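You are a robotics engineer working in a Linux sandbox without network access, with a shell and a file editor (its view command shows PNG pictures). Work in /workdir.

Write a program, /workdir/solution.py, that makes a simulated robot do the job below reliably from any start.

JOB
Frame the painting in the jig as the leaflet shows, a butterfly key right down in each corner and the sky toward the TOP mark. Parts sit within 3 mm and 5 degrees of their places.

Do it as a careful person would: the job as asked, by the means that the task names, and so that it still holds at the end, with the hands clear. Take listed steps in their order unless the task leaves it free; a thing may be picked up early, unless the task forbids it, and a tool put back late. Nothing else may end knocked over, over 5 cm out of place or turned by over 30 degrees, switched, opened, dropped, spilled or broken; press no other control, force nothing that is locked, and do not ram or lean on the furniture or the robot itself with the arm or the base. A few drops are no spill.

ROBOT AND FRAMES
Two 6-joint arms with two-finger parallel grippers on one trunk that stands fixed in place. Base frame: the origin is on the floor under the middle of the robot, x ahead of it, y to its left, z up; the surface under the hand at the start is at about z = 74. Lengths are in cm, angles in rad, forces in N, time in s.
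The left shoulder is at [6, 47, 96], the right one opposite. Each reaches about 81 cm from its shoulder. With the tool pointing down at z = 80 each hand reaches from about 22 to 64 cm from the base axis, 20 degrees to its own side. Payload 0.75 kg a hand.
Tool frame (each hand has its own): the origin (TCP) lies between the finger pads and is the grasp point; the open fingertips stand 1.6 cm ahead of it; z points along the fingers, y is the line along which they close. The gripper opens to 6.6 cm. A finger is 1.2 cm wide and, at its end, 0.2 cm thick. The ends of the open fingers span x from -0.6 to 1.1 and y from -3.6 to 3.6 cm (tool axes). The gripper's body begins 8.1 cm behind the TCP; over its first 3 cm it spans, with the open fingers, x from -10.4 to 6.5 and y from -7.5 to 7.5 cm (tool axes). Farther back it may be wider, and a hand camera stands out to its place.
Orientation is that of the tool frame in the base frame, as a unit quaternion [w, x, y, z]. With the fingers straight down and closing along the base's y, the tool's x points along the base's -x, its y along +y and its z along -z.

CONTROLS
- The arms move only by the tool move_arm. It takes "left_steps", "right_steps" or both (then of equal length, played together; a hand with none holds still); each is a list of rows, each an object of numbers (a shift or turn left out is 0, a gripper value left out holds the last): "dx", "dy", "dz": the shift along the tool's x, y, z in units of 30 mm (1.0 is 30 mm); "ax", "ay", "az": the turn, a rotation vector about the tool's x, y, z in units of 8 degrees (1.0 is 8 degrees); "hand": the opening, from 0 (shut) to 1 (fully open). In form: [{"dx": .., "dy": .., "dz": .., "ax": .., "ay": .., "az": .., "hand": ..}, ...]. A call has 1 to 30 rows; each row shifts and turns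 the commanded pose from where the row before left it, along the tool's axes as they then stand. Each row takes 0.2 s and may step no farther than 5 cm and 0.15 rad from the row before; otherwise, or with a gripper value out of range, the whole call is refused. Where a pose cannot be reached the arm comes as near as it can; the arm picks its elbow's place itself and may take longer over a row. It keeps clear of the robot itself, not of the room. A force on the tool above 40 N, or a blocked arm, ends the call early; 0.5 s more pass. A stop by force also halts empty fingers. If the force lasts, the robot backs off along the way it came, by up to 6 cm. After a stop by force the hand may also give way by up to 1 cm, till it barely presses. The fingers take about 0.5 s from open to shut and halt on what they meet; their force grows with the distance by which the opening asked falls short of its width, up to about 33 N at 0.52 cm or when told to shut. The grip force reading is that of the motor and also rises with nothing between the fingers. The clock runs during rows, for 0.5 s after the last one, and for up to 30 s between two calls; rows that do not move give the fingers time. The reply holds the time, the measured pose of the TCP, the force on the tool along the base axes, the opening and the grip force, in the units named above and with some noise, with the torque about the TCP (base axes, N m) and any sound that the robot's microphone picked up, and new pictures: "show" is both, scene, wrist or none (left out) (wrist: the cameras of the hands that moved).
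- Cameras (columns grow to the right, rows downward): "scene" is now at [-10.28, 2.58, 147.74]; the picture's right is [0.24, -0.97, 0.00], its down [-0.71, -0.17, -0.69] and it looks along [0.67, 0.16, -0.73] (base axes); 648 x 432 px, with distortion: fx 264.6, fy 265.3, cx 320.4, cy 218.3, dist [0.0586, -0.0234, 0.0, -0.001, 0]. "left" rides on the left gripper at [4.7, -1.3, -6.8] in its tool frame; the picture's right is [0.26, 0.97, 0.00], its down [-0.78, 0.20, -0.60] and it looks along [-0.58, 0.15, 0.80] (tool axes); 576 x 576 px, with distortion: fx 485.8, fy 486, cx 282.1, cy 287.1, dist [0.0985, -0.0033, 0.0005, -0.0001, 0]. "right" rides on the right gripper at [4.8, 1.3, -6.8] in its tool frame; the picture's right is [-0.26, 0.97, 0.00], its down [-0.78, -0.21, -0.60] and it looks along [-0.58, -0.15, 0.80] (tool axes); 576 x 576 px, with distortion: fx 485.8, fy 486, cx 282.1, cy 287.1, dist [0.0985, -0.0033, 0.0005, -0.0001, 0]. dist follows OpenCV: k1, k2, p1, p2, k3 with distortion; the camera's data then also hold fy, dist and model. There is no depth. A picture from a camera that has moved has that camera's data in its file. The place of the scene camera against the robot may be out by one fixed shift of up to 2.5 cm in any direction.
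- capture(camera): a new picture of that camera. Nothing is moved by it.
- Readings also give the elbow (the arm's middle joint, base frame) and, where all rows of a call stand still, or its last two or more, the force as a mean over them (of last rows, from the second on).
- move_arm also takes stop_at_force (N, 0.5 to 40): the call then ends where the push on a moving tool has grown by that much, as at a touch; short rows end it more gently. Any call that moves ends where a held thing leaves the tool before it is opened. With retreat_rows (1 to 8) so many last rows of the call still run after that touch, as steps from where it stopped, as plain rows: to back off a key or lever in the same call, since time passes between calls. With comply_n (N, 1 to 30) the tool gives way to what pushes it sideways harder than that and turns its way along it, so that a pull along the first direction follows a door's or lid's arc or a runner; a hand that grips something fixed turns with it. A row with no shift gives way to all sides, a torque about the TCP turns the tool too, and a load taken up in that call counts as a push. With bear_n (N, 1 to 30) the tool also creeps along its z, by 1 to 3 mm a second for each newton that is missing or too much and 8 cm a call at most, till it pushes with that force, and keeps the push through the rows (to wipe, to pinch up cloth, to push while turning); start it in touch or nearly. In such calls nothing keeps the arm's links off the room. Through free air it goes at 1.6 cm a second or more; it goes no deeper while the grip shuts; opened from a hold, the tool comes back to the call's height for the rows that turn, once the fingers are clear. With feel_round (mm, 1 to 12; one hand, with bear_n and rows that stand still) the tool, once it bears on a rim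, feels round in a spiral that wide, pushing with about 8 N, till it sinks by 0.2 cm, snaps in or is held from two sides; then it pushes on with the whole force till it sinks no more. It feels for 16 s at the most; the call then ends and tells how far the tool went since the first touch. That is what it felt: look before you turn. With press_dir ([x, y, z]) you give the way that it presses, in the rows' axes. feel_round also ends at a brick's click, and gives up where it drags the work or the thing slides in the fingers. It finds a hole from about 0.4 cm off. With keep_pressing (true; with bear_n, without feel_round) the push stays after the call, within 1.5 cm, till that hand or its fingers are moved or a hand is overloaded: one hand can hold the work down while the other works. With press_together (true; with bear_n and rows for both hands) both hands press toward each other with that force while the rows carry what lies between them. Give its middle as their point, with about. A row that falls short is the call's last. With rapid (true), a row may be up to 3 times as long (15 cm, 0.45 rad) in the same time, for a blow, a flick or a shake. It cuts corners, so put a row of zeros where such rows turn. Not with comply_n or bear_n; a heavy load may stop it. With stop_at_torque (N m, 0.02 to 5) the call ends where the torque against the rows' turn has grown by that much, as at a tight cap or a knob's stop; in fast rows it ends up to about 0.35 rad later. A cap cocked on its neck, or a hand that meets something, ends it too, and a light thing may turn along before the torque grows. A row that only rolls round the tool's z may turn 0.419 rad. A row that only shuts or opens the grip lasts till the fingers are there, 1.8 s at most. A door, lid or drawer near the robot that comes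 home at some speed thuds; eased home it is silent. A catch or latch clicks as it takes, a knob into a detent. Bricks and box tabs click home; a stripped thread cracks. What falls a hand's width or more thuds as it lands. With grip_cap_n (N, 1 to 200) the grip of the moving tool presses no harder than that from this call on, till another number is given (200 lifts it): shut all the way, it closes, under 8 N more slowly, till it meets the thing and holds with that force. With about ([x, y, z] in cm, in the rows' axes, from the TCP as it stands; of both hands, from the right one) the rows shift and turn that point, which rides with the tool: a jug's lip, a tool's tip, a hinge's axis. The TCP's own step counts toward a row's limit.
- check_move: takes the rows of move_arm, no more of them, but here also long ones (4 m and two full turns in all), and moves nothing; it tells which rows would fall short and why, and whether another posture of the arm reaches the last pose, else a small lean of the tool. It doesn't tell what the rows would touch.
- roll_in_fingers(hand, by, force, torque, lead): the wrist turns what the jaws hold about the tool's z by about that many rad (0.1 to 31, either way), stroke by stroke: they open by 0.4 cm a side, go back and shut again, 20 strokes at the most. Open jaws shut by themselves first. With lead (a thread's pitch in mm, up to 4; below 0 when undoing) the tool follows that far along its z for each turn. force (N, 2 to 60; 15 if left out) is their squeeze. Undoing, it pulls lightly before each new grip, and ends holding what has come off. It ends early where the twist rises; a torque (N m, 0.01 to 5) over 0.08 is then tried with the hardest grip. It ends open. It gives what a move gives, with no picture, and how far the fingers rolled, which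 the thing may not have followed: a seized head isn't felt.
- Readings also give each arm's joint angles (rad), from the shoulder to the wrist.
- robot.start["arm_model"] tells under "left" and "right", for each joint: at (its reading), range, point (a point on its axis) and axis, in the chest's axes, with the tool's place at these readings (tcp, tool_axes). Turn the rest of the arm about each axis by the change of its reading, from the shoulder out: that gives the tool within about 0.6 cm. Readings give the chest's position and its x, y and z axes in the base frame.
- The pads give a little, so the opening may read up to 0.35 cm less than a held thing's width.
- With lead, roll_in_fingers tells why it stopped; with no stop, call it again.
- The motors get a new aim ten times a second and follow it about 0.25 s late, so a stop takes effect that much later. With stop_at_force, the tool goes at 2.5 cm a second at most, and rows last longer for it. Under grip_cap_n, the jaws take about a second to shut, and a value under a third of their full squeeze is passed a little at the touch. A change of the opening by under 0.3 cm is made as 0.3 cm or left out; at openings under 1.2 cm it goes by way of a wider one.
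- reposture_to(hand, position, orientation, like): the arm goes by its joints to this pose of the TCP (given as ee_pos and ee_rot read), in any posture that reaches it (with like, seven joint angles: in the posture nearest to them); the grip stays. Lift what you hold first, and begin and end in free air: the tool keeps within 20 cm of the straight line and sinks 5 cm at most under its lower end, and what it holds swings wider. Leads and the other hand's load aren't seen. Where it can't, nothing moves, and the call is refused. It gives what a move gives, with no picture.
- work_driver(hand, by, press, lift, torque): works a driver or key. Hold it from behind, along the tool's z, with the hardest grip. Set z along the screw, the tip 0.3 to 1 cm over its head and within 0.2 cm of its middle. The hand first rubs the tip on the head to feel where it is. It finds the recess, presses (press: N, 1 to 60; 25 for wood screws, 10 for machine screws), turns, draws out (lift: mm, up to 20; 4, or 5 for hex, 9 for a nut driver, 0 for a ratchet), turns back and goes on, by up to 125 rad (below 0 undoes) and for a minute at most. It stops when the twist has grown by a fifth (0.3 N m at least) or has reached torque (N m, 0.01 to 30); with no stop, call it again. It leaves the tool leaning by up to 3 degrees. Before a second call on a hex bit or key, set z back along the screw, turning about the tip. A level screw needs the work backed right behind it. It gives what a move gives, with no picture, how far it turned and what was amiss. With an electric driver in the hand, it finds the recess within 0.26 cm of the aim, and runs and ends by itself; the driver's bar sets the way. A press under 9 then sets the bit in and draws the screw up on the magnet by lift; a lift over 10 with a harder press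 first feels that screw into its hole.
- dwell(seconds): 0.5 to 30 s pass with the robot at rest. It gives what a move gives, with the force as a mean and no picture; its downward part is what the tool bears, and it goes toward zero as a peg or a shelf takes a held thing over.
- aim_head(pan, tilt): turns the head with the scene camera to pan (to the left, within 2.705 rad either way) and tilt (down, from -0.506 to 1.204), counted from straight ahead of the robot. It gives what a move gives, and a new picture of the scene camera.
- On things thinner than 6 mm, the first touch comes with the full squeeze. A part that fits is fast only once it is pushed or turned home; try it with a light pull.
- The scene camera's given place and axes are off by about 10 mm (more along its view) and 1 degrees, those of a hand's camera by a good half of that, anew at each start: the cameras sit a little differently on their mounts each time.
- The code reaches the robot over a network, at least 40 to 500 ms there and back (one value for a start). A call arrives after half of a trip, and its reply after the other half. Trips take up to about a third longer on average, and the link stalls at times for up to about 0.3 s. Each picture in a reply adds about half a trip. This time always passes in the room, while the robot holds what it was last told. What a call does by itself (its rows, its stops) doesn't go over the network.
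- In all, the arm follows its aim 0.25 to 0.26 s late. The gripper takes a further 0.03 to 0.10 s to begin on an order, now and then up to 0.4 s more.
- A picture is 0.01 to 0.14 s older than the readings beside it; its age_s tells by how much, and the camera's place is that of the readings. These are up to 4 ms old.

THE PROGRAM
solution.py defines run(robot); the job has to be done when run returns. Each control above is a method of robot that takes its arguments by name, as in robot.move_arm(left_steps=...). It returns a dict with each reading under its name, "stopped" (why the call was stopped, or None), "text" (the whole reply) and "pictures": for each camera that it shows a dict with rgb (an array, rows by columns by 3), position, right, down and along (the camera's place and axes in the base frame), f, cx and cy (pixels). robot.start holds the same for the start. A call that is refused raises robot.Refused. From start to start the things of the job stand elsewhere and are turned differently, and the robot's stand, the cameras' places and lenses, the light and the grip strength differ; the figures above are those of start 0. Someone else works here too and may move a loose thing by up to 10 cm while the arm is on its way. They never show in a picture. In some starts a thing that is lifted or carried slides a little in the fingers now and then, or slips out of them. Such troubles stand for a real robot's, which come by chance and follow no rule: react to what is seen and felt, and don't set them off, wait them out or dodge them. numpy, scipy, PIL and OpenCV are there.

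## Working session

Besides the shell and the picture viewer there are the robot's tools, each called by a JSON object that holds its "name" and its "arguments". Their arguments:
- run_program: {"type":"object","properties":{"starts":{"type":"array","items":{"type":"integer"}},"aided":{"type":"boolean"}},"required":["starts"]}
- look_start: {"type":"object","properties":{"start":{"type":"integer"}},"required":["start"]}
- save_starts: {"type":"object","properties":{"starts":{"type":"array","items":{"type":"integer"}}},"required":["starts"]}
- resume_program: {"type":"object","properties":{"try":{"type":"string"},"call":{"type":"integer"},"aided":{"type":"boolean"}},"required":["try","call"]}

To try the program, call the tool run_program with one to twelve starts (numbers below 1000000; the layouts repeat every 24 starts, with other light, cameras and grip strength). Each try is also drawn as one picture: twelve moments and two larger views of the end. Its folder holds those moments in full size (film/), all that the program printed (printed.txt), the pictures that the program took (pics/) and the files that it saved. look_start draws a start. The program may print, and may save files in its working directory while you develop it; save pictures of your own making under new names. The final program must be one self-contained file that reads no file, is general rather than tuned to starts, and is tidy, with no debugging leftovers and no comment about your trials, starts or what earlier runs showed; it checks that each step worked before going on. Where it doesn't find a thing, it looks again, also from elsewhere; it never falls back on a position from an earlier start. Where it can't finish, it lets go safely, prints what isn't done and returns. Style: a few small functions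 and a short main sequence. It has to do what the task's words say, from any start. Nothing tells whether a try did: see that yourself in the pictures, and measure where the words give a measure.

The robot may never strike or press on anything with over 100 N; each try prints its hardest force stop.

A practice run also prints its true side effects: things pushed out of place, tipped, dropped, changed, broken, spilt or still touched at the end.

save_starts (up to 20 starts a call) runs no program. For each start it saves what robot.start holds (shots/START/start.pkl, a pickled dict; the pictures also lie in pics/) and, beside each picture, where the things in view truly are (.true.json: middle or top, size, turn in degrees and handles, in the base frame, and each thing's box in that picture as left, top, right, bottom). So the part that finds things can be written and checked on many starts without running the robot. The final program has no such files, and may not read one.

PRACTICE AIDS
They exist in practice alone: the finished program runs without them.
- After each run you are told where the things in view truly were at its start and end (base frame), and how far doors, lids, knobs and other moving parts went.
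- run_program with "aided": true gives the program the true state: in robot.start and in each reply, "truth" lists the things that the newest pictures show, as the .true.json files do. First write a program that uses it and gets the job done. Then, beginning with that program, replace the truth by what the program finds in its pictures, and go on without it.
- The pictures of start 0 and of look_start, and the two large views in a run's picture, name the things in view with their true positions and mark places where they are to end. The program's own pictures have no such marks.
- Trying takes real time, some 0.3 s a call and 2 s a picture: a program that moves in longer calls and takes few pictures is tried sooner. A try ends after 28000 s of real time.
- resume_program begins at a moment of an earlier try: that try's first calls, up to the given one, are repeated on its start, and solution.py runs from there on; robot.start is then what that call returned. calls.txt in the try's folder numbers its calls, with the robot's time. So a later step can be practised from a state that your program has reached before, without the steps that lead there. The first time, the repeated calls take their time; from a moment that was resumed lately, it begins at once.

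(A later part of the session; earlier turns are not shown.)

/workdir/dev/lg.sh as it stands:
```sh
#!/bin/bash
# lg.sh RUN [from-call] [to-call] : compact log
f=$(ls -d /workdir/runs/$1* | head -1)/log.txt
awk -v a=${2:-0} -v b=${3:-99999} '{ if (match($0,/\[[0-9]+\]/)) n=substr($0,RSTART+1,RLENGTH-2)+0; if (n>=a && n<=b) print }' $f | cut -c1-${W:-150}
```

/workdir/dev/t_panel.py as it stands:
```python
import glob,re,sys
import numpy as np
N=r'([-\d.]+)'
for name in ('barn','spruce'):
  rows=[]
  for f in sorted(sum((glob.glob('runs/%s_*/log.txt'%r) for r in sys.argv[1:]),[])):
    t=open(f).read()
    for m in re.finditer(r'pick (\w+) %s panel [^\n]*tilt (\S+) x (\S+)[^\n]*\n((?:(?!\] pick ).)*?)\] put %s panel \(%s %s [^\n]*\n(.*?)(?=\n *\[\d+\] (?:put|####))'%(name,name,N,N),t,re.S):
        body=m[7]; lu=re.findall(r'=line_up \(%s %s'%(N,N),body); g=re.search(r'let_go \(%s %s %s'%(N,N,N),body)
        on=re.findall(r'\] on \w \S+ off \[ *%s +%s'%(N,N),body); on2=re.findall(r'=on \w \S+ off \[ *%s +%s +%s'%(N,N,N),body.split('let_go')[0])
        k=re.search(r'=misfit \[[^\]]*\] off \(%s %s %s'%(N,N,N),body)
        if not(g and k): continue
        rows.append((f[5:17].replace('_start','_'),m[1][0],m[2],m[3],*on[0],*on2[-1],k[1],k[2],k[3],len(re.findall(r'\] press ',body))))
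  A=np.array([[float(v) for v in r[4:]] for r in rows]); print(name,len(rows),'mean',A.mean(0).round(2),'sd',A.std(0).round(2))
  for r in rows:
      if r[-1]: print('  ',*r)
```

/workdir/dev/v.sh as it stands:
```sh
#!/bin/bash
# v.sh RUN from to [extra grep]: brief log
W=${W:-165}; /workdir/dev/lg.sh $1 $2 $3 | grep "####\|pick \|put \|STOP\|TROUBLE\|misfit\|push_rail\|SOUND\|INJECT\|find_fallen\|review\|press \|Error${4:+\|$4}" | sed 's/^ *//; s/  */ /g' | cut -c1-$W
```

```bash
cd /workdir; for s in 168 170 173 175; do echo == $s; W=150 dev/v.sh 045_start$s 0 2000 FLIP | grep -v "key\|misfit\|press\|#### fill" | sed 's/| truth.*//' | grep "FLIP\|table\|t1[0-9][0-9]\|t[5-9][0-9]\|TROUBLE\|SOUND\|=find\|STOP"; done; python3 dev/t_panel.py 045
```

```text
== 168
[33] FLIP rail 10.424774321378965
[44] put table (51.00 24.00 83.18 y-165.0 t107.0)
[58] =find_fallen ['(47.34 30.08 75.58 y152.2 t23.4) mid [46.25 28.02 75.56]'] 
[61] FLIP barn panel 9.779294972164037
[70] put table (43.00 -26.00 80.24 y-105.0 t115.0)
[82] =find_fallen ['(41.66 -31.18 76.00 y-104.5 t180.0) mid [ 41.66 -31.18 75. ]'] 
[196] put table (39.00 2.00 74.00 y90.0 t0.0)
[309] =find_fallen ['(61.20 -9.58 76.75 y42.5 t15.6) mid [61.12 -9.78 77.52]'] 
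[313] =find_fallen ['(61.14 -9.68 76.74 y43.1 t11.5) mid [61.08 -9.82 77.52]'] 
[338] put table (39.00 -10.00 74.00 y150.0 t0.0)
[491] put table (63.00 -20.00 74.53 y60.5 t32.7)
[505] =find_fallen ['(62.84 -20.15 74.00 y59.8 t0.0) mid [ 62.84 -20.15 74.8 ]'] 
[559] put table (59.00 -18.00 74.12 y45.0 t7.1)
[621] pick right barn panel (41.66 -31.18 76.00 y-104.5 t180.0) tilt 35 x 3.8 w 5.8 h 1.0
[630] put table (43.00 -26.00 79.69 y-90.0 t73.0)
[643] =find_fallen ['(42.78 -30.17 74.00 y-91.3 t0.0) mid [ 42.78 -30.17 75. ]'] 
[652] put table (51.00 -28.00 74.00 y-30.0 t0.0)
== 170
[36] FLIP rail 10.299772700239053
[44] put table (37.00 22.00 83.18 y30.0 t107.0)
[58] =find_fallen ['(41.39 27.21 75.80 y9.1 t180.0) mid [41.73 25.09 74.9 ]'] 
[61] FLIP barn panel 12.575380277302582
[70] put table (45.00 -30.00 80.27 y-45.0 t107.0)
[83] =find_fallen ['(40.42 -25.50 76.00 y-44.9 t180.0) mid [ 40.42 -25.5 75. ]'] 
[88] TROUBLE the rail is not where it was
[180] pick left rail (41.39 27.21 75.80 y9.1 t180.0) tilt 35 x -3.8 w 4.3 h 0.9
[188] put table (41.00 26.00 82.65 y-105.0 t73.0)
[201] =find_fallen ['(46.79 24.22 75.80 y-81.0 t180.0) mid [44.66 23.88 74.9 ]'] 
[201] pick left rail (46.79 24.22 75.80 y-81.0 t180.0) tilt 35 x -3.8 w 4.3 h 0.9
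[210] put table (43.00 24.00 82.65 y-165.0 t73.0)
[223] =find_fallen ['(39.17 30.91 74.00 y-172.6 t0.0) mid [39.44 28.77 74.9 ]'] 
[231] put table (35.00 16.00 74.00 y90.0 t0.0)
[342] put table (33.00 -12.00 74.00 y135.0 t0.0)
[406] =find_fallen ['(55.33 5.28 76.65 y136.2 t7.0) mid [55.31 5.38 77.45]'] 
[497] pick right barn panel (40.42 -25.50 76.00 y-44.9 t180.0) tilt -45 x 3.8 w 5.8 h 1.0
[506] put table (41.00 -26.00 79.39 y-105.0 t65.0)
[519] =find_fallen ['(39.98 -29.29 74.00 y-107.2 t0.0) mid [ 39.98 -29.29 75. ]'] 
== 173
[35] FLIP rail 10.037187939388302
[43] put table (45.00 28.00 83.18 y15.0 t107.0)
[58] =find_fallen ['(37.08 13.49 74.00 y-6.1 t0.0) mid [37.31 15.63 74.9 ]', '(41.81 18.23 75.25 y12.1 t11.0) mid [41.42 20.44 75.85]'] 
[61] FLIP spruce panel 10.818449533950753
[72] put table (35.00 -26.00 80.27 y-90.0 t107.0)
[84] =find_fallen ['(35.07 -19.47 76.00 y-89.9 t180.0) mid [ 35.07 -19.47 75. ]'] 
[201] put table (33.00 10.00 74.00 y90.0 t0.0)
[324] put table (33.00 -6.00 74.00 y-105.0 t0.0)
[494] pick right spruce panel (35.07 -19.47 76.00 y-89.9 t180.0) tilt -45 x 3.8 w 5.8 h 1.0
[505] put table (37.00 -24.00 79.39 y-45.0 t65.0)
[517] =find_fallen ['(39.55 -26.22 74.00 y-42.4 t0.0) mid [ 39.55 -26.22 75. ]'] 
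== 175
[33] FLIP rail 10.810851044166176
[41] put table (45.00 4.00 83.18 y-180.0 t107.0)
[54] =find_fallen ['(34.95 12.69 74.00 y-4.8 t0.0) mid [35.14 14.83 74.9 ]', '(37.32 5.93 75.80 y147.8 t180.0) mid [38.47 7.75 74.9 ]'] 
[57] FLIP barn panel 15.674231314055382
[65] put table (31.00 -34.00 80.24 y90.0 t115.0)
[79] =find_fallen ['(30.91 -28.66 76.00 y-90.5 t180.0) mid [ 30.91 -28.66 75. ]'] 
[186] pick left rail (37.32 5.93 75.80 y147.8 t180.0) tilt 35 x 3.8 w 4.3 h 0.9
[194] put table (43.00 8.00 82.65 y-90.0 t73.0)
[207] =find_fallen ['(47.21 10.31 75.80 y-110.1 t180.0) mid [45.19 11.05 74.9 ]'] 
[207] pick left rail (47.21 10.31 75.80 y-110.1 t180.0) tilt 35 x 3.8 w 4.3 h 0.9
[218] put table (47.00 10.00 82.65 y15.0 t73.0)
[230] =find_fallen ['(45.12 18.55 75.80 y-27.7 t180.0) mid [44.11 16.65 74.9 ]'] 
[230] pick left rail (45.12 18.55 75.80 y-27.7 t180.0) tilt 35 x -3.8 w 4.3 h 0.9
[238] put table (43.00 16.00 82.65 y-165.0 t73.0)
[250] =find_fallen ['(42.92 13.30 75.80 y-151.9 t180.0) mid [41.91 15.19 74.9 ]'] 
[250] pick left rail (42.92 13.30 75.80 y-151.9 t180.0) tilt 35 x -3.8 w 4.3 h 0.9
[261] put table (41.00 18.00 82.65 y-135.0 t73.0)
[274] =find_fallen ['(45.78 14.56 75.80 y-113.3 t180.0) mid [43.8 15.41 74.9 ]'] 
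[274] pick left rail (45.78 14.56 75.80 y-113.3 t180.0) tilt 35 x -3.8 w 4.3 h 0.9
[282] put table (43.00 16.00 82.65 y-165.0 t73.0)
[294] =find_fallen ['(35.34 9.85 75.80 y-141.5 t180.0) mid [34.01 11.54 74.9 ]'] 
[294] pick left rail (35.34 9.85 75.80 y-141.5 t180.0) tilt 35 x -3.8 w 4.3 h 0.9
[304] put table (35.00 12.00 82.65 y-105.0 t73.0)
[317] =find_fallen ['(38.34 20.38 74.00 y-118.8 t0.0) mid [40.23 19.34 74.9 ]'] 
[327] put table (37.00 4.00 74.00 y30.0 t0.0)
[569] pick right barn panel (30.91 -28.66 76.00 y-90.5 t180.0) tilt 45 x 3.8 w 5.8 h 1.0
[577] put table (33.00 -36.00 79.39 y105.0 t65.0)
[592] =find_fallen ['(33.21 -36.66 76.00 y-73.7 t180.0) mid [ 33.21 -36.66 75. ]'] 
[592] pick right barn panel (33.21 -36.66 76.00 y-73.7 t180.0) tilt -35 x 3.8 w 5.8 h 1.0
[600] put table (51.00 -36.00 79.69 y-135.0 t73.0)
[613] =find_fallen ['(48.13 -39.00 74.00 y45.0 t0.0) mid [ 48.13 -39. 75. ]'] 
barn 4 mean [ 0.05 -0.02 -0.01 -0.01 -0.01  0.05 -0.01  0.    0.  ] sd [0.03 0.09 0.06 0.07 0.1  0.06 0.06 0.   0.  ]
spruce 4 mean [-0.02 -0.03 -0.04 -0.04 -0.02  0.17  0.03  0.17  0.5 ] sd [0.05 0.05 0.06 0.04 0.05 0.14 0.03 0.17 0.5 ]
   045_170 r -10 -1.3 0.07 -0.06 0.06 -0.05 -0.05 0.30 0.08 0.33 1
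   045_175 r -10 0.2 -0.03 0.05 -0.02 -0.02 -0.09 0.32 0.05 0.36 1
```

```bash
cd /workdir; cp -r src /tmp/src_045; wc -l src/*.py; ls runs | tail -20; awk 'length>120' src/*.py | head
```

```text
    80 src/a_geometry.py
   171 src/b_shapes.py
   221 src/c_vision.py
    66 src/d_kinematics.py
    90 src/e_finding.py
   302 src/f_arm.py
    70 src/g_maps.py
   391 src/h_bench.py
   345 src/i_plan.py
   292 src/j_search.py
   332 src/k_skills.py
   105 src/z_main.py
  2465 total
041_start165
041_start166
042_start165
043_start168
043_start169
043_start170
043_start171
043_start172
043_start173
043_start174
043_start175
043_start176
043_start177
043_start178
043_start179
044_start178
045_start168
045_start170
045_start173
045_start175
```

```bash
cd /workdir; cat src/i_plan.py
```

```text
# ---------------------------------------------------------------- room for the hand

BODY = np.array([(x, y, -8.1) for x in (-2.5, 2.5) for y in (-7.5, -4, 0, 4, 7.5)]
                + [(x, y, z) for y in (-3, 0, 3) for x, z in (
                    (3.6, -4.85), (6.5, -6), (6.5, -8.5), (-6, -8.6), (-10.1, -9.6), (-10.4, -11.1))]
                + [(4.5 * np.cos(a), 4.5 * np.sin(a), z) for z in (-13, -17, -21) for a in np.arange(6) * np.pi / 3])
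STAND = np.array([18.0, 85.5])  # the robot keeps its hands ahead of this x or above this z
SPARE = np.array([0.07, 0.04, 0.07, 0.07, 0.07, 0.07])  # kept free at the ends of each joint's range
LIFT = np.array([0, -1, 0, 0, 1, 0]) / 55  # joint turns that raise the tool by about 1 cm


def finger_points(gap):
    tip, root = FINGER.solids[0][:4], FINGER.solids[0][4:]
    blade = np.concatenate([tip + share * (root - tip) for share in (0, 0.1, 0.2, 0.35, 0.6, 1)])
    blade = np.r_[blade, [tip.mean(0)]] + [0, gap / 2, 0]
    return np.r_[blade, blade * [1, -1, 1]]


def carry_all(poses, points):
    return points @ poses[..., :3, :3].swapaxes(-1, -2) + poses[..., None, :3, 3]


def over(heights, tools, points):
    """For each tool pose, the least height of some points of the tool over a map."""
    placed = carry_all(tools, points)
    return (placed[..., 2] - lookup(heights, placed)).min(-1)


def arm_over(heights, arm, q, tools):
    """The least height of the forearm over a map, or the hand's distance from the robot's stand if that is less."""
    joints = links(arm.sign, q)
    elbow, wrist = joints[2][..., :3, 3] + arm.error[SHOULDER], tools[..., :3, 3] - HAND * tools[..., :3, 2]
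    line = wrist[..., None, :] + np.linspace(0, 1, 9)[:, None] * (elbow - wrist)[..., None, :]
    forearm = np.concatenate([line + side for side in ([3, 0, -4], [0, 3, -4], [0, -3, -4])], -2)
    hand = carry_all(joints[-1], np.r_[BODY, finger_points(OPEN)[::3]])
    return np.minimum((forearm[..., 2] - lookup(heights, forearm)).min(-1), (hand[..., ::2] - STAND).max(-1).min(-1))


def awkwardness(arm, room, tools, gap):
    """How hard each tool pose is to reach and how cramped it is; infinite where it cannot be had."""
    tight, easy, wide = room
    q = arm.rough_joints(tools)
    possible = within_limits(q, SPARE) & (q[..., 2] > 0.45) & (q[..., 4] > 0.35)
    q, tools, blades = q[possible], tools[possible], finger_points(gap)
    body, roomy = (np.minimum(over(heights, tools, BODY), arm_over(heights, arm, q, tools))
                   for heights in (tight, wide))
    strains = [q[:, 1] - 1.14, 0.85 - q[:, 2], 0.7 - q[:, 4], np.abs(q[:, 5]) - 2.75, tools[:, 2, 2] + 0.3]
    cost = ((40, 7, 5, 15, 25) @ np.maximum(strains, 0) + np.clip(2 - roomy, 0, 2) + 5 * (roomy < 0.3)
            + 1.5 * (over(easy, tools, blades) < 0.05))
    costs = np.full(possible.shape, np.inf)
    costs[possible] = np.where((body > 0.8) & (over(tight, tools, blades) > 0.05), cost, np.inf)
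    return costs


def park_pose(arm):
    return inverse(arm.sign, shift(26, 50 * arm.sign, 102) @ pointing(0, 0))


def travel(bench, arm, q, gap=None):
    """Go to joint readings, lifted as far as things on the way ask for, with the other arm parked."""
    for other in bench.arms:
        if other is not arm and np.abs(other.q - park_pose(other)).max() > 0.1:
            route(bench, other, park_pose(other))
    route(bench, arm, q, gap)


def route(bench, arm, q, gap=None):
    """Go to joint readings: up, across and down, as low as is safe."""
    tight, _, wide = bench.room()
    points = np.r_[BODY, finger_points(arm.gap), finger_points(arm.gap if gap is None else gap)]
    if arm.held:
        points = np.r_[points, carry(arm.grip, arm.held.shape.points[::8])]

    def risk(stops):
        if not within_limits(stops[1:3]).all():
            return np.inf
        path = np.concatenate([np.linspace(a, b, n) for a, b, n in zip(stops, stops[1:], (4, 40, 4))])
        tools = arm.rough_tools(path)
        near = np.minimum(over(wide, tools, points), arm_over(wide, arm, path, tools))
        return (np.clip(1.5 - near[4:-4], 0, 4).sum() + 10 * np.clip(-over(tight, tools, points), 0, 2).sum()
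                + 0.03 * (norm(stops[1] - stops[0]) + norm(stops[3] - stops[2])) / norm(LIFT))

    lifts = (0, 2, 4, 7, 11, 16, 24)
    stops = min((np.array([arm.q, arm.q + up * LIFT, q + down * LIFT, q]) for up in lifts for down in lifts), key=risk)
    arm.follow([stops[i] for i in (1, 2, 3) if (stops[i] != stops[i - 1]).any()], 3.0 if arm.held else 4.2, gap)


def vantage(bench, point, distance, arms, unlike=None):
    """An arm and joint readings from which its camera has a good view of a point, else a poorer one."""
    room = bench.room()
    roomy = cv2.dilate(room[2], disc(4 / CELL))
    for farther, steepest in ((1, 10), (1.2, 20), (1.45, 30), (1.8, 30)):
        headings, tilts = (v.ravel() * DEG for v in np.meshgrid(range(0, 360, 20), range(-30, steepest + 1, 10)))
        choices = []
        for arm in arms:
            target = carry(arm.mount @ turn(0, 7 * DEG), [0, 0, distance * farther])
            tools = shift(*point) @ pointing(headings, tilts) @ shift(*-target)
            q = np.nan_to_num(arm.rough_joints(tools))
            costs = awkwardness(arm, room, tools, OPEN) + (tilts / DEG + 30) / 25 + 0.3 * np.abs(q - arm.q).sum(1)
            costs += 0.3 * np.clip(8 - over(roomy, tools, np.r_[BODY, finger_points(OPEN)]), 0, 10)
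            if unlike is not None:
                costs += 4 * np.maximum(1 - np.abs(q - unlike).max(1) / 1.3, 0)
            choices.append((costs.min(), arm, q[costs.argmin()]))
        cost, arm, q = min(choices, key=lambda choice: choice[0])
        if np.isfinite(cost):
            return arm, q
    raise Trouble("no hand gets a view of that spot")


# ---------------------------------------------------------------- grips and routes

# The tool's pose in the part's frame, the width gripped, the opening on the way in, what speaks against it,
# and the rotation vector by which the closing fingers first turn the part.
SQUARE = np.zeros(3)
Grip = namedtuple("Grip", "tool width opening cost skew", defaults=[SQUARE])
SIGHT = np.array([-0.29, 0, 0.96])  # coming in along this axis of the tool, the camera keeps its target in view


TILTS = (-40, -35, -30, -24, -18, -10, 0, 10, 20, 28, 35)


def grips_across(middle, offsets, width, opening, cost=0.0, tilts=TILTS, roll=0):
    """Grips that close along the y axis of a pose, the lower corners of the fingertips level with it."""
    grips = []
    for x, flip, tilt in itertools.product(offsets, (0, np.pi), tilts):
        lean = tilt * DEG
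        tool = (middle @ shift(x) @ turn(0, roll * DEG) @ planar(0, 0, 0.5 * abs(np.sin(lean)), flip)
                @ shift(0.7 * np.tan(lean) - 0.06) @ pointing(0, lean) @ shift(*-TIP))
        grips.append(Grip(tool, width, opening, cost + (tilt / 32) ** 2 + max(tilt + 10, 0) / 14 + abs(x) / 4))
    return grips


def key_grips():
    """Grips across the waist and across the ends: deep ones, and ones that leave the foot free for the socket.

    At some tilts the latter give a poor view of the key, or a poor hold on it when it is pushed.
    """
    grips = []
    for yaw, width, opening, cost, good in ((0, 1.05, 2.4, 0.7, TILTS[5:]), (np.pi / 2, 2.17, 3.3, 0, TILTS[4:-1])):
        poor = [tilt for tilt in TILTS if tilt not in good]
        for depth, extra, tilts in ((0.5, 0, (-45, *TILTS, 40, 45)), (0.72, 0.1, good), (0.72, 3 + 6 * cost, poor)):
            grips += grips_across(planar(0, 0, depth, yaw), (0,), width, opening, cost + extra, tilts)
    return grips


GRIPS = {RAILS.name: grips_across(shift(0, 1.5, 1.0), (-4.6, -1.4, 0, 1.4, 4.6), RAIL_FACE, 4.1)
         + grips_across(shift(0, 1.5, 0.78), (-1.4, 0, 1.4), 3.1, 4.6, 10, TILTS[1:9], 16)
         + grips_across(shift(0, 1.5, 1.17), (-1.4, 0, 1.4), 3.05, 4.4, 10, TILTS[1:9], -8),
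         KEYS.name: key_grips(),
         BARNS.name: grips_across(shift(z=1.1), (-3, -1.5, 0, 1.5, 3), 5.85, OPEN),
         SPRUCES.name: grips_across(shift(z=1.48), (-1.5, 0, 1.5), 5.85, OPEN)}


def grips_round(middle, width, cost, step, short=0.0):
    """Grips from all sides that close along the y axis of a pose, the fingertips at or short of its origin."""
    return [Grip(middle @ turn(2, flip) @ turn(1, angle * DEG) @ shift(*-TIP - (0, 0, short)),
                 width, min(width + 1.2, OPEN), cost + 6 * short)
            for flip in (0, np.pi) for angle in range(0, 360, step)]


FACES = turn(0, np.pi / 2)
ALL_ROUND = {KEY: [grip for axes, width in ((turn(2, np.pi / 2), 2.17), (np.eye(4), 1.1), (FACES, KEY_HEIGHT))
                   for short in (0, 0.35)
                   for grip in grips_round(shift(*KEY.middle) @ axes, width, 2 * (width < 2), 10, short)],
             RAIL: [*grips_round(shift(0, 3.55, LEDGE_TOP / 2) @ FACES, LEDGE_TOP, 0, 15),
                    *(grip for x in (-3.8, 3.8) for grip in grips_round(shift(x, 2.15, 0.9), RAIL_WIDTH, 0, 5))],
             PANEL: [*(grip for y in (-2, 2) for grip in grips_round(shift(0, y, 1) @ FACES, PANEL_HEIGHT, 0, 15)),
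                     *(grip for x in (-3.8, 3.8) for grip in grips_round(shift(x, 0, 1), 5.85, 0, 5))]}


def grips_all_round(part):
    """Grips on a part in whatever posture, from any side that is up."""
    grips = ALL_ROUND[part.shape]
    uprights = part.pose[2, :3] @ np.array([grip.tool[:3, :3] for grip in grips])
    return [grip._replace(cost=grip.cost + 8 * (1 + down + abs(roll)))
            for grip, (_, roll, down) in zip(grips, uprights) if down < -0.7]


def skewed(grips, skew):
    return [grip._replace(skew=skew, opening=grip.opening + 2 * norm(skew)) for grip in grips]


def backed_off(tools, rise):
    """Tool poses drawn back along the line of sight until they are higher by `rise`."""
    way = tools[..., :3, :3] @ SIGHT
    moved = tools.copy()
    moved[..., :3, 3] += way * rise / way[..., 2:]
    return moved


def picking_costs(arm, room, pose, grips):
    """For each grip, the worst awkwardness on the way down to a part and up again."""
    costs = np.zeros(len(grips))
    for opening in {grip.opening for grip in grips}:
        some = np.array([grip.opening == opening for grip in grips])
        tools = pose @ np.array([grip.tool for grip in grips])[some]
        lows = np.array([tools, backed_off(tools, 1), backed_off(tools, 2), shift(z=3) @ tools])
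        highs = np.array([backed_off(tools, 3.2), backed_off(tools, 6.5)])
        costs[some] = np.r_[awkwardness(arm, room, lows, opening), awkwardness(arm, room, highs, OPEN)].max(0)
    return costs


def putting_costs(arm, room, pose, way, grips):
    """For each grip, the worst awkwardness on the way down to a pose."""
    costs = np.zeros(len(grips))
    stops = np.array([shift(z=3.3) @ pose @ shift(*way[0]), pose @ shift(*way[0]), pose @ shift(*way[1])])
    for width in {grip.width for grip in grips}:
        some = np.array([grip.width == width for grip in grips])
        tools = stops[:, None] @ np.array([grip.tool for grip in grips])[some]
        costs[some] = awkwardness(arm, room, tools, width + 0.6).max(0)
    return costs


def variants(place):
    """Ways to put a part down at its place, each with what speaks against it.

    A key goes in either way round. The top rail may lie askew, with one tip near its corner, to be pushed home.
    """
    ways = [(0, place)]
    if place.kind is KEYS:
        ways.append((0, place._replace(pose=place.pose @ turn(2, np.pi))))
    if place is TOP or place is BOTTOM:
        for end, angle in itertools.product((1, -1), (12, 17, 22, 27, 32)):
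            askew = shift(end * (HALF - 0.3), 0.35) @ turn(2, -end * angle * DEG) @ shift(-end * HALF)
            ways.append((1.5 + angle / 12, straight_down(place._replace(pose=place.pose @ askew))))
    return ways


def stopovers(bench, part, room, posture=np.eye(4)):
    """Free spots on the table where a part can be put down, in random order, each with what speaks against it."""
    posture = part.shape.lowered(posture, 0)
    spots = np.array([planar(x, y, TABLE, yaw * DEG) for x in np.arange(27, 66, 2.0)
                      for y in np.arange(-36, 37, 2.0) for yaw in range(0, 360, 15)])
    outline = np.r_[part.shape.points[::10], part.shape.corners]
    outline = np.r_[carry(posture, outline), carry(part.shape.resting(posture, 0, True), outline)] * [1, 1, 0]
    inland = CELL * cv2.distanceTransform(bench.extent.astype(np.uint8), cv2.DIST_L2, 3)
    free = np.maximum(cv2.dilate(room[1], disc(0.75 / CELL)), 99 * (inland < 4))
    spots = spots[over(free, spots, outline[::4]) > -0.1]
    spots = RANDOM.permutation(spots[over(free, spots, outline) > -0.1])[:600]
    points = spots[:, :3, 3]
    costs = 0.25 * np.maximum(12 - lookup(inland, points), 0) + 0.04 * norm(points - part.middle(), axis=1)
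    for lost in bench.at_large():
        costs += np.maximum(8 + lost.shape.size[0] / 2 - norm((points - lost.middle())[:, :2], axis=1), 0)
    return [(cost, straight_down(Place("table", part.kind, pose, None, 0, ())))
            for cost, pose in zip(costs, inv(bench.jig.pose) @ spots @ posture)]


def rightings(part):
    """Postures in which to put down a part that has tumbled, and what speaks against each.

    It tips back the last bit by itself. A rail or panel that is overturned has to go end over end.
    """
    if part.kind is not KEYS:
        leans = [(20 + angle / 9, turn(axis, sense * angle * DEG))
                 for axis, angle in ((0, 52), (1, 56), (1, 65), (1, 73)) for sense in (1, -1)]
        return [(0, np.eye(4)), *leans, (50, turn(1, np.pi))]
    up = part.pose[2, :3]
    axis, sense = (1, -np.sign(up[0])) if abs(up[0]) > abs(up[1]) + 0.3 else (0, 1 if up[1] > 0 else -1)
    return [(cost, turn(axis, sense * angle * DEG))
            for cost, angle in ((0, 0), (1, 15), (20, 90), (21, 105), (40, 180))]


DETOUR = 2.0  # what speaks against putting a part down on the way


def own_costs(bench, grips):
    """What speaks against each grip of an arm. After repeated setbacks chance has a say, so that others get a turn."""
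    chance = 2 * np.clip(bench.setbacks[bench.unfilled()[0].name] - 1, 0, 4)
    return np.array([grip.cost for grip in grips]) + chance * (RANDOM.random(len(grips)) + RANDOM.random())


def legs(bench, part, place, detours, skew=SQUARE):
    """Possible next legs of a part's way, straight home or by way of the table, as (cost, part, arm, grip, place)."""
    grips, room = skewed(GRIPS[part.kind.name], skew), bench.room(without=part)
    picks, puts = [], []
    for arm in bench.arms:
        own = own_costs(bench, grips)
        picks.append(own + picking_costs(arm, room, part.spun(skew), grips))
        ways = [(extra + putting_costs(arm, room, bench.goal(way), way.way, grips), way)
                for extra, way in variants(place)]
        puts.append(own + np.min([costs for costs, _ in ways], axis=0))
        for costs, way in ways * (not skew.any()):
            yield (picks[-1] + costs).min(), part, arm, grips[(picks[-1] + costs).argmin()], way
    for extra, stop in stopovers(bench, part, room)[:detours * np.isfinite(np.min(picks))]:
        pose = bench.goal(stop)
        second = min((costs + picking_costs(arm, room, pose, grips)).min() for arm, costs in zip(bench.arms, puts))
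        for arm, pick_costs in zip(bench.arms, picks):
            first = pick_costs + putting_costs(arm, room, pose, stop.way, grips)
            yield first.min() + second + extra + DETOUR, part, arm, grips[first.argmin()], stop


def righting_cost(bench, room, kind, pose):
    """How hard it is to take a part, once it rests, by a grip that lets the hand turn it toward upright."""
    part = Part(kind, kind.shape.resting(pose, TABLE, True), SEEN)
    grips = sorted(grips_all_round(part), key=lambda grip: grip.tool[2, 2])
    grips = [grip for grip in grips if grip.tool[2, 2] < grips[0].tool[2, 2] + 0.05]
    return min(picking_costs(arm, room, part.pose, grips).min() for arm in bench.arms)


def righting_legs(bench, part, skew):
    """Legs that bring a part which has fallen to a free spot on the table, and nearer to upright."""
    room, grips = bench.room(without=part), skewed(grips_all_round(part), skew)
    for arm in bench.arms:
        picks = own_costs(bench, grips) + picking_costs(arm, room, part.spun(skew), grips)
        usable, picks = list(itertools.compress(grips, np.isfinite(picks))), picks[np.isfinite(picks)]
        for leaning, posture in rightings(part) if usable else ():
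            for extra, stop in stopovers(bench, part, room, posture)[:200]:
                costs = picks + putting_costs(arm, room, bench.goal(stop), stop.way, usable)
                if np.isfinite(costs.min()):
                    onward = righting_cost(bench, room, part.kind, bench.goal(stop))
                    yield costs.min() + leaning + extra + onward, part, arm, usable[costs.argmin()], stop


def uprighting(part):
    return Rotation.align_vectors([[0, 0, 1]], [part.pose[:3, 2]])[0].as_rotvec()


def plan(bench, parts, place):
    """The part, arm, grip and place of the best next leg, or None. A key may be taken askew, if need be."""
    def best(options, good_enough=np.inf):
        cost, *leg = min(itertools.chain(*options), key=lambda leg: leg[0], default=[np.inf])
        return leg if cost < good_enough else None

    goal, astray = Body(place.kind.shape, bench.goal(place)), [b for b in bench.loose if not b.on_table()]
    parts = [part for part in parts if not overlaps(goal, [b for b in astray if b is not part])]
    upright = [part for part in parts if part.pose[2, 2] > (0.93 if part.kind is KEYS else 0.5)]
    keys = [part for part in parts if part.kind is KEYS]
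    awkward = keys or [part for part in parts if part.pose[2, 2] < 0.93]
    leg = best((legs(bench, part, place, 0) for part in upright), 7)
    for skew in np.outer([0, 12, -12, 24, -24, 35, -35, 45] if keys else [0], [0, 0, DEG]):
        leg = (leg or best(legs(bench, part, place, 250, skew) for part in upright)
               or best(righting_legs(bench, part, skew) for part in awkward))
    return leg or best(legs(bench, key, place, 250, uprighting(key)) for key in keys if 0.5 < key.pose[2, 2] < 0.99)


def set_aside(bench, arm):
    """A free spot on the table nearby where an arm can put down what it holds: flat, or else leaning a little."""
    part, = in_hand(arm)
    room, grip = bench.room(), Grip(inv(arm.grip), arm.gap, OPEN, 0)
    plumb = np.cross(grip.tool[:3, 2], (0, 0, -1))
    leanings = [(50 * share, screw(np.r_[0, 0, 0, share * plumb])) for share in (0, 0.3, 0.6, 1)]
    choices = [(leaning + extra + putting_costs(arm, room, bench.goal(stop), stop.way, [grip])[0], stop)
               for leaning, posture in leanings + rightings(part)[1:]
               for extra, stop in stopovers(bench, part, room, posture)]
    return min(choices, key=lambda choice: choice[0])[1]
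```

```bash
cd /workdir; cat src/k_skills.py src/z_main.py
```

```text
# ---------------------------------------------------------------- picking and putting

def rise(arm, height=3.0):
    """Lift the tool straight up, or as nearly so as the arm can."""
    try:
        stops = [arm.joints(shift(z=share * height) @ arm.tool()) for share in (0.5, 1)]
    except Trouble:
        stops = [np.clip(arm.q + height * LIFT, LOWEST + 0.03, HIGHEST - 0.03)]
    arm.follow(stops, 1.0)


def feel_table(arm):
    """Lower the open fingertips lightly onto the table, which tells how high the hand is."""
    tips, start = finger_points(arm.gap), arm.tool()
    heights = carry(start, tips)[:, 2]
    lowest = tips[heights < heights.min() + 0.1].mean(0)
    arm.slide(shift(z=TABLE - 0.9 - heights.min()) @ start, 0.4)
    arm.learn_height(lowest, TABLE - 0.04)
    arm.slide(start)


def loosen(arm):
    """Ease the grip for a moment, so that a key can settle: upright on its floor, or into the socket below it."""
    arm.fingers_to(arm.gap + 0.6)
    arm.fingers_to(0)


def close_on(arm, part, grip):
    """Shut the fingers on a part. Tells whether they hold it as planned."""
    try:
        arm.fingers_to(0)
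        if part.kind is KEYS and not grip.skew.any():
            loosen(arm)
    except Trouble:
        return False
    return arm.gap > 0.6 and abs(arm.gap + 0.05 - grip.width) < 0.4 + 2 * norm(grip.skew)


def see_again(bench, arm, part):
    """Look whether a part still lies about where it did, and measure it anew."""
    picture, before = observe(bench, arm), part.pose
    if not check_part(bench, arm, picture, part):
        bench.lose(part)
        raise Trouble(f"the {part.kind.name} is not where it was")
    if apart(before, part.pose) > 2 or norm(between(before, part.pose)[3:]) > 15 * DEG:
        raise Trouble(f"the {part.kind.name} has moved")


def straddle(bench, arm, part, grip):
    """Bring the open fingers to both sides of a part, looking twice on the way down."""
    way = (part.spun(grip.skew) @ grip.tool)[:3, :3] @ SIGHT
    glide = Glide(arm, lambda: part.spun(grip.skew) @ grip.tool, way)
    depth = carry(part.pose, part.shape.corners)[:, 2].max() - carry(glide.pose(0), finger_points(0))[:, 2].min()
    far, near, hover = np.array([6.5, 3.2, min(depth + 0.4, 2.2)]) / -way[2]
    travel(bench, arm, arm.joints(glide.pose(far)), OPEN)
    for stop, gap in ((near, OPEN), (hover, grip.opening)):
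        see_again(bench, arm, part)
        glide.to(stop, gap)
    if part.on_table() and (part.kind is KEYS or abs(grip.tool[2, 1]) > 0.2):
        feel_table(arm)
        glide.to(hover)
        check_part(bench, arm, observe(bench, arm), part)
    glide.settle(hover, 0.12)
    glide.on(hover)
    if glide.miss(0)[1] > 0.15:
        glide.on(0)


def pick(bench, arm, part, grip):
    """Take a part and lift it."""
    straddle(bench, arm, part, grip)
    if not close_on(arm, part, grip):
        arm.fingers_to(grip.opening)
        rise(arm)
        raise Trouble(f"the grip on the {part.kind.name} failed")
    bench.loose.remove(part)
    arm.held = part
    arm.grip = arm.taken = inv(arm.tool()) @ part.spun(grip.skew)
    rise(arm)


def line_up(bench, arm, glide, hover, slack):
    """Bring the held part to the start of its last stretch, until a picture shows it right there."""
    corners, grip, heights = arm.held.shape.corners, arm.grip, bench.room()[0]
    for attempt in range(12):
        if over(heights, glide.pose(0), BODY) < 0.2:
            raise Trouble(f"the {arm.held.kind.name} sits so that the hand has no room to put it down")
        glide.to(hover)
        if glide.miss(hover, carry(arm.grip, corners))[0] < 1.5 * slack + 0.01 * attempt:
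            observe(bench, arm)
        if glide.blocked > 1 or abs(between(grip, arm.grip)[3]) > 12 * DEG:
            raise Trouble(f"something is in the way of the {arm.held.kind.name}")
        beside, above = glide.miss(hover, carry(arm.grip, corners))
        if beside < slack + 0.01 * attempt and -0.15 < above < 0.3:
            return
    raise Trouble(f"the {arm.held.kind.name} cannot be lined up")


def come_near(bench, arm, glide, hover):
    """Bring the held part toward the start of its last stretch, looking twice on the way."""
    travel(bench, arm, arm.joints(glide.pose(hover + 3.3)))
    observe(bench, arm)
    glide.to(hover + 1.2)
    observe(bench, arm)


def look_past(bench, arm):
    """Draw back, and look from both sides at what the held part has hidden."""
    rise(arm, 4.0)
    arm.unsettle()
    for q in arm.rough_joints(arm.tool() @ np.array([shift(y=2.5), shift(y=-2.5)])):
        if within_limits(q, SPARE):
            travel(bench, arm, q)
            observe(bench, arm)


def lower_key(bench, arm, glide, hover, place):
    """Push the held key into its socket until the fingertips meet the rails. One held by its waist may drop in, too."""
    rim = bench.goal(place)[2, 3] + RAIL_TOP - SOCKET_FLOOR
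    for _ in range(4):
        line_up(bench, arm, glide, hover, place.slack)
        glide.on(hover, force=15)
        observe(bench, arm)
        if carry(arm.tool(), finger_points(arm.gap))[:, 2].min() < rim + 0.2:
            return arm.held.pose[2, 3] < rim - 0.15
        if arm.gap < 1.6:
            line_up(bench, arm, glide, hover, place.slack)
            loosen(arm)
            observe(bench, arm)
            if glide.miss(0)[1] < 0.33:
                return True
    return False


def lower(bench, arm, glide, hover, place):
    """Set the held part down. Where it meets something on the way, have a better look and try again."""
    for attempt in range(3):
        if attempt:
            look_past(bench, arm)
            come_near(bench, arm, glide, hover)
        line_up(bench, arm, glide, hover, place.slack)
        glide.on(hover, (0.1 + place.slack / 2) * (place.way[1][2] == 0))
        if glide.miss(0)[1] < max(0.25, 1.5 * place.slack):
            return True
    return False


def put(bench, arm, place):
    """Bring the held part in along its way, watching both it and its place, and let go once it is down."""
    first, last = np.array(place.way)
    observe(bench, arm)
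    glide = Glide(arm, lambda: bench.goal(place) @ shift(*last) @ inv(arm.grip),
                  bench.goal(place)[:3, :3] @ (last - first))
    hover = norm(last - first)
    come_near(bench, arm, glide, hover)
    if not (lower_key if place.kind is KEYS and place.rails else lower)(bench, arm, glide, hover, place):
        raise Trouble(f"the {place.kind.name} does not go in")
    part = let_go(bench, arm)
    if place.name == "table":
        resting = part.shape.resting(part.pose, TABLE, True)
        if norm(between(part.pose, resting)[3:]) > 25 * DEG:
            bench.lose(part)
        part.pose = resting


def let_go(bench, arm):
    """Open the fingers a little and draw them up. Tells the part that they held."""
    part, = in_hand(arm)
    arm.held = None
    bench.loose.append(part)
    arm.fingers_to(min(arm.gap + 1.1, OPEN))
    rise(arm)
    return part


# ---------------------------------------------------------------- pushing and pressing

def prods(steepness):
    """Orientations of the shut fingers, with the tip at the origin, and what speaks against each."""
    heading, lean, roll = (v.ravel() * DEG for v in np.meshgrid(
        np.arange(0, 360, 15), (0, 8, 16, 24, 30, 36, 42), np.arange(0, 360, 90)))
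    tools = pointing(heading, lean) @ turn(2, roll)
    view = np.arccos(-(tools[:, :3, :3] @ [-0.6, 0, 0.8])[:, 2])
    tools = tools @ shift(*-TIP)
    tools[:, 2, 3] -= over(np.zeros((1, 1)), tools, finger_points(0))
    return tools, steepness * (lean / (30 * DEG)) ** 2 + view / (40 * DEG)


def best_prod(bench, part, spots, tools, costs):
    """The arm and orientation that suit best to bring the fingertips to all of some spots."""
    room, choices = bench.room(without=part), []
    poses = np.array([shift(*point) @ tools for point in spots])
    for arm in bench.arms:
        total = costs + awkwardness(arm, room, poses, 0).max(0)
        total += 0.15 * np.nan_to_num(np.abs(arm.rough_joints(poses[0]) - arm.q).sum(1))
        choices.append((total.min(), arm, tools[total.argmin()]))
    cost, arm, tool = min(choices, key=lambda choice: choice[0])
    if not np.isfinite(cost):
        raise Trouble(f"no hand can get at the {part.kind.name} to push it")
    return arm, tool


def press(bench, part, top, force):
    """Press a point of a part straight down with the shut fingertips. Tells the arm and how low they got."""
    arm, tool = best_prod(bench, part, [top + (0, 0, 4), top + (0, 0, 0.1)], *prods(2))
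    corners = carry(tool, finger_points(0))
    lowest = corners[corners[:, 2] < 0.08].mean(0)
    glide = Glide(arm, lambda: shift(*top - lowest) @ tool, np.array([0, 0, -1.0]))
    travel(bench, arm, arm.joints(glide.pose(4)), 0)
    observe(bench, arm)
    glide.to(1.8)
    glide.to(0.5)
    glide.settle(0.5, 0.15)
    glide.on(0.5, 0.2)
    height = arm.bear(carry(inv(tool), lowest), force)
    if arm.gap > 0.5:  # the fingers have caught something
        arm.fingers_to(arm.gap + 1.5)
    rise(arm)
    return arm, height


def tips_of(bench, rail, place):
    """The two tips of a rail, in the frame of its place."""
    return carry(inv(bench.goal(place)) @ rail.pose, [(-HALF, 0, 0), (HALF, 0, 0)])


def can_be_pushed(bench, part, place):
    """Whether a part is a rail that lies too far in, or has its mitres free."""
    mitres_free = place.name in (TOP.name, BOTTOM.name) and not {LEFT.name, RIGHT.name} & set(bench.fitted)
    return part.kind is RAILS and (tips_of(bench, part, place)[:, 1].max() > 0.15 or mitres_free)


def where_to_push(tips):
    """A point on a rail's inner face or on a mitre, the normal there, and the tip that is nearer to its place."""
    if tips[:, 1].max() > 0.15:
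        end = 1 if tips[1, 1] > tips[0, 1] else -1
        face, normal = np.array([1.3 * end, RAIL_FACE, 1.0]), np.array([0, 1, 0])
    else:
        end = np.sign(tips[:, 0].sum())
        face, normal = np.array([6.65 * end, 2.4, 1.0]), np.array([end, 1, 0]) / np.sqrt(2)
    return face, normal, np.array([-end * HALF, 0, 0])


def swing(start, goal, pivot):
    """Poses on the way to a goal, turning about a point of the part while that point goes straight."""
    twist = np.r_[carry(goal, pivot) - carry(start, pivot), 0, 0, wrap(yaw_of(goal) - yaw_of(start))]
    return [screw(twist * share, carry(start, pivot)) @ start for share in np.linspace(0, 1, 5)]


def push_rail(bench, rail, place):
    """Slide a rail toward its place with the shut fingertips. Tells the arm."""
    goal, (tools, costs) = bench.goal(place), prods(0.5)
    face, normal, pivot = where_to_push(tips_of(bench, rail, place))
    spots = [carry(pose, face + 0.3 * normal) for pose in swing(rail.pose, goal, pivot)[::2]]
    arm, tool = best_prod(bench, rail, [carry(rail.pose, face + normal) + (0, 0, 3), *spots],
                          tools, costs + 3 * np.abs(tools[:, 2, 0]))

    def touching(pose, clear=0.0):
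        blade, outward = carry(tool, finger_points(0)), pose[:3, :3] @ normal
        low = blade[blade[:, 2] < 0.7]
        contact = low[(low @ outward).argmin()] * [1, 1, 0]
        return shift(*carry(pose, face) - contact + clear * outward) @ tool

    travel(bench, arm, arm.joints(shift(z=3) @ touching(rail.pose, 0.5)), 0)
    expect(bench, arm, observe(bench, arm), rail)
    arm.slide(touching(rail.pose, 0.5))
    for pose in swing(rail.pose, goal, pivot)[1:]:
        arm.slide(touching(pose), 0.4)
    if normal[0] == 0:
        arm.slide(touching(goal, -0.2), 0.4)
    arm.slide(touching(goal, 0.3))
    rise(arm)
    return arm


def locate(bench, arm, part, place, doubt):
    """Measure how a part lies at its place: from where the hand is, else from farther off."""
    if arm.gap < OPEN - 0.3:
        arm.fingers_to(OPEN)
    picture = observe(bench, arm)
    for distance in (16, 24, None):
        if check_in_jig(bench, picture, part, bench.goal(place)[2, 3], doubt):
            return
        if distance:
            arm, picture = look_at(bench, part.middle(), distance, arm.q)
    bench.lose(part)
    raise Trouble(f"the {part.kind.name} is not where it was put")


def misfit(bench, part, place):
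    """How far a part's worst corner is beside its place, and how far above it."""
    goals = [bench.goal(place) @ turn(2, half) for half in (0, np.pi * (part.kind is KEYS))]
    offs = [carry(part.pose, part.shape.corners) - carry(goal, part.shape.corners) for goal in goals]
    return min((norm(off[:, :2], axis=1).max(), off[:, 2].max()) for off in offs)


def seat_key(bench, arm, key, place):
    """Press a key until the fingertips feel its top as low as it can be, and see that it is there."""
    for force in (18, 26, 33):
        top = carry(bench.goal(place), (0, 0, KEY_HEIGHT))
        arm, height = press(bench, key, top + (0, 0, 0.2), force)
        key.pose = shift(z=max(height - top[2], 0)) @ bench.goal(place)
        if height - top[2] < 0.17:
            break
    locate(bench, arm, key, place, 0.08)
    return -0.35 < height - top[2] < 0.2 and misfit(bench, key, place)[0] < 0.3


def seat_flat(bench, arm, part, place):
    """Push or press a rail or a panel until it is seen to lie flat in its place."""
    pressed, doubt = 0, 0.25
    for _ in range(6):
        locate(bench, arm, part, place, doubt)
        beside, above = misfit(bench, part, place)
        if above < (0.3 if part.kind is RAILS else 0.17):
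            part.pose = flattened(part.pose, bench.goal(place)[2, 3])
            if beside < 0.24 or not can_be_pushed(bench, part, place):
                return beside < 0.36
            arm, doubt = push_rail(bench, part, place), 0.5
            part.pose = bench.goal(place)
        elif beside < 0.45 and pressed < 2:
            pressed += 1
            top = np.array([0, 1.5 * (part.kind is RAILS), part.shape.size[2]])
            arm, height = press(bench, part, carry(part.pose, top), 8 + 6 * pressed)
            if part.shape is PANEL and height < carry(bench.goal(place), top)[2] + 0.05:
                part.pose = bench.goal(place)
                return True
        else:
            break
    return False


# ---------------------------------------------------------------- the job

def nearly_home(bench, part, place):
    """Whether a part lies so near to a place that a push may do."""
    beside, above = misfit(bench, part, place)
    return (part.kind is place.kind and part.doubt <= SEEN
            and beside < 0.45 and above < (1.25 if part.kind is KEYS else 0.75))


def bring(bench, place):
    """Put a part down at its place, by way of the table if need be. Tells the arm and the part."""
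    for _ in range(6):
        seek_fallen(bench)
        for part in bench.loose:
            there = not part.on_table() and nearly_home(bench, part, place)
            if there and not (part.misfits and plan(bench, [part], place)):
                return bench.arms[0], part
        part, arm, grip, way = next_leg(bench, place)
        pick(bench, arm, part, grip)
        put(bench, arm, way)
        if way.name == place.name:
            return arm, part
    raise Trouble(f"the {place.kind.name} cannot be handed on")


def seat(bench, arm, part, place):
    """See to it that a part sits right at its place, and note it as fitted."""
    if not (seat_key if part.kind is KEYS else seat_flat)(bench, arm, part, place):
        part.misfits += 1
        if part.misfits < 3 or not nearly_home(bench, part, place):
            raise Trouble(f"the {place.name} does not sit right")
        print(f"The {place.name} may not sit quite right.")
    bench.loose.remove(part)
    bench.fitted[place.name] = part
    if bench.rigid():
        bench.square_up()


def review(bench, places):
    """Seat some parts anew, for they may have been knocked."""
    for place in places:
        bench.loose.append(bench.fitted.pop(place.name))
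        seat(bench, bench.arms[0], bench.loose[-1], place)


def empty_hands(bench):
    """Leave both hands empty and clear of things. Tells whether a part had to be set aside."""
    holding = False
    for arm in bench.arms:
        if arm.held and arm.slipped:
            bench.lose(let_go(bench, arm))
        elif arm.tool()[2, 3] < TABLE + 6.3:
            rise(arm)
        if arm.held:
            put(bench, arm, set_aside(bench, arm))
            holding = True
    return holding


def fill_next(bench):
    """Clear up after any trouble, then fill the first place that is empty."""
    if empty_hands(bench):
        review(bench, bench.unkeyed())
    place = bench.unfilled()[0]
    seat(bench, *bring(bench, place), place)
    if not bench.unfilled():
        review(bench, [other for other in PICTURE if other is not place])


def note_trouble(bench, trouble):
    """Count a setback. What was lost and not found may be in the way, or be needed now, so it is sought again."""
    print(f"At the {bench.unfilled()[0].name}: {trouble}")
    bench.setbacks[bench.unfilled()[0].name] += 1
    bench.square_up()
    if isinstance(trouble, DeadEnd) or any(arm.held and not arm.slipped for arm in bench.arms):
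        bench.fallen, bench.unfound = bench.fallen + bench.unfound, []


def withdraw(bench):
    """Put down whatever is held, and park both arms."""
    for _ in range(3):
        try:
            empty_hands(bench)
            for arm in bench.arms:
                route(bench, arm, park_pose(arm))
            return
        except (Trouble, ValueError) as trouble:
            print("On withdrawing:", trouble)


def run(robot):
    """Fill the places in the leaflet's order, taking setbacks in stride up to a point."""
    bench, patience, ready = Bench(robot), 24, False
    while bench.unfilled() and patience > 0:
        try:
            if not ready:
                get_bearings(bench)
                ready = True
            fill_next(bench)
        except (Trouble, ValueError) as trouble:
            note_trouble(bench, trouble)
            patience -= 9 if isinstance(trouble, DeadEnd) else 1
    withdraw(bench)
    if bench.unfilled():
        print("Not done:", ", ".join(place.name for place in bench.unfilled()))
```

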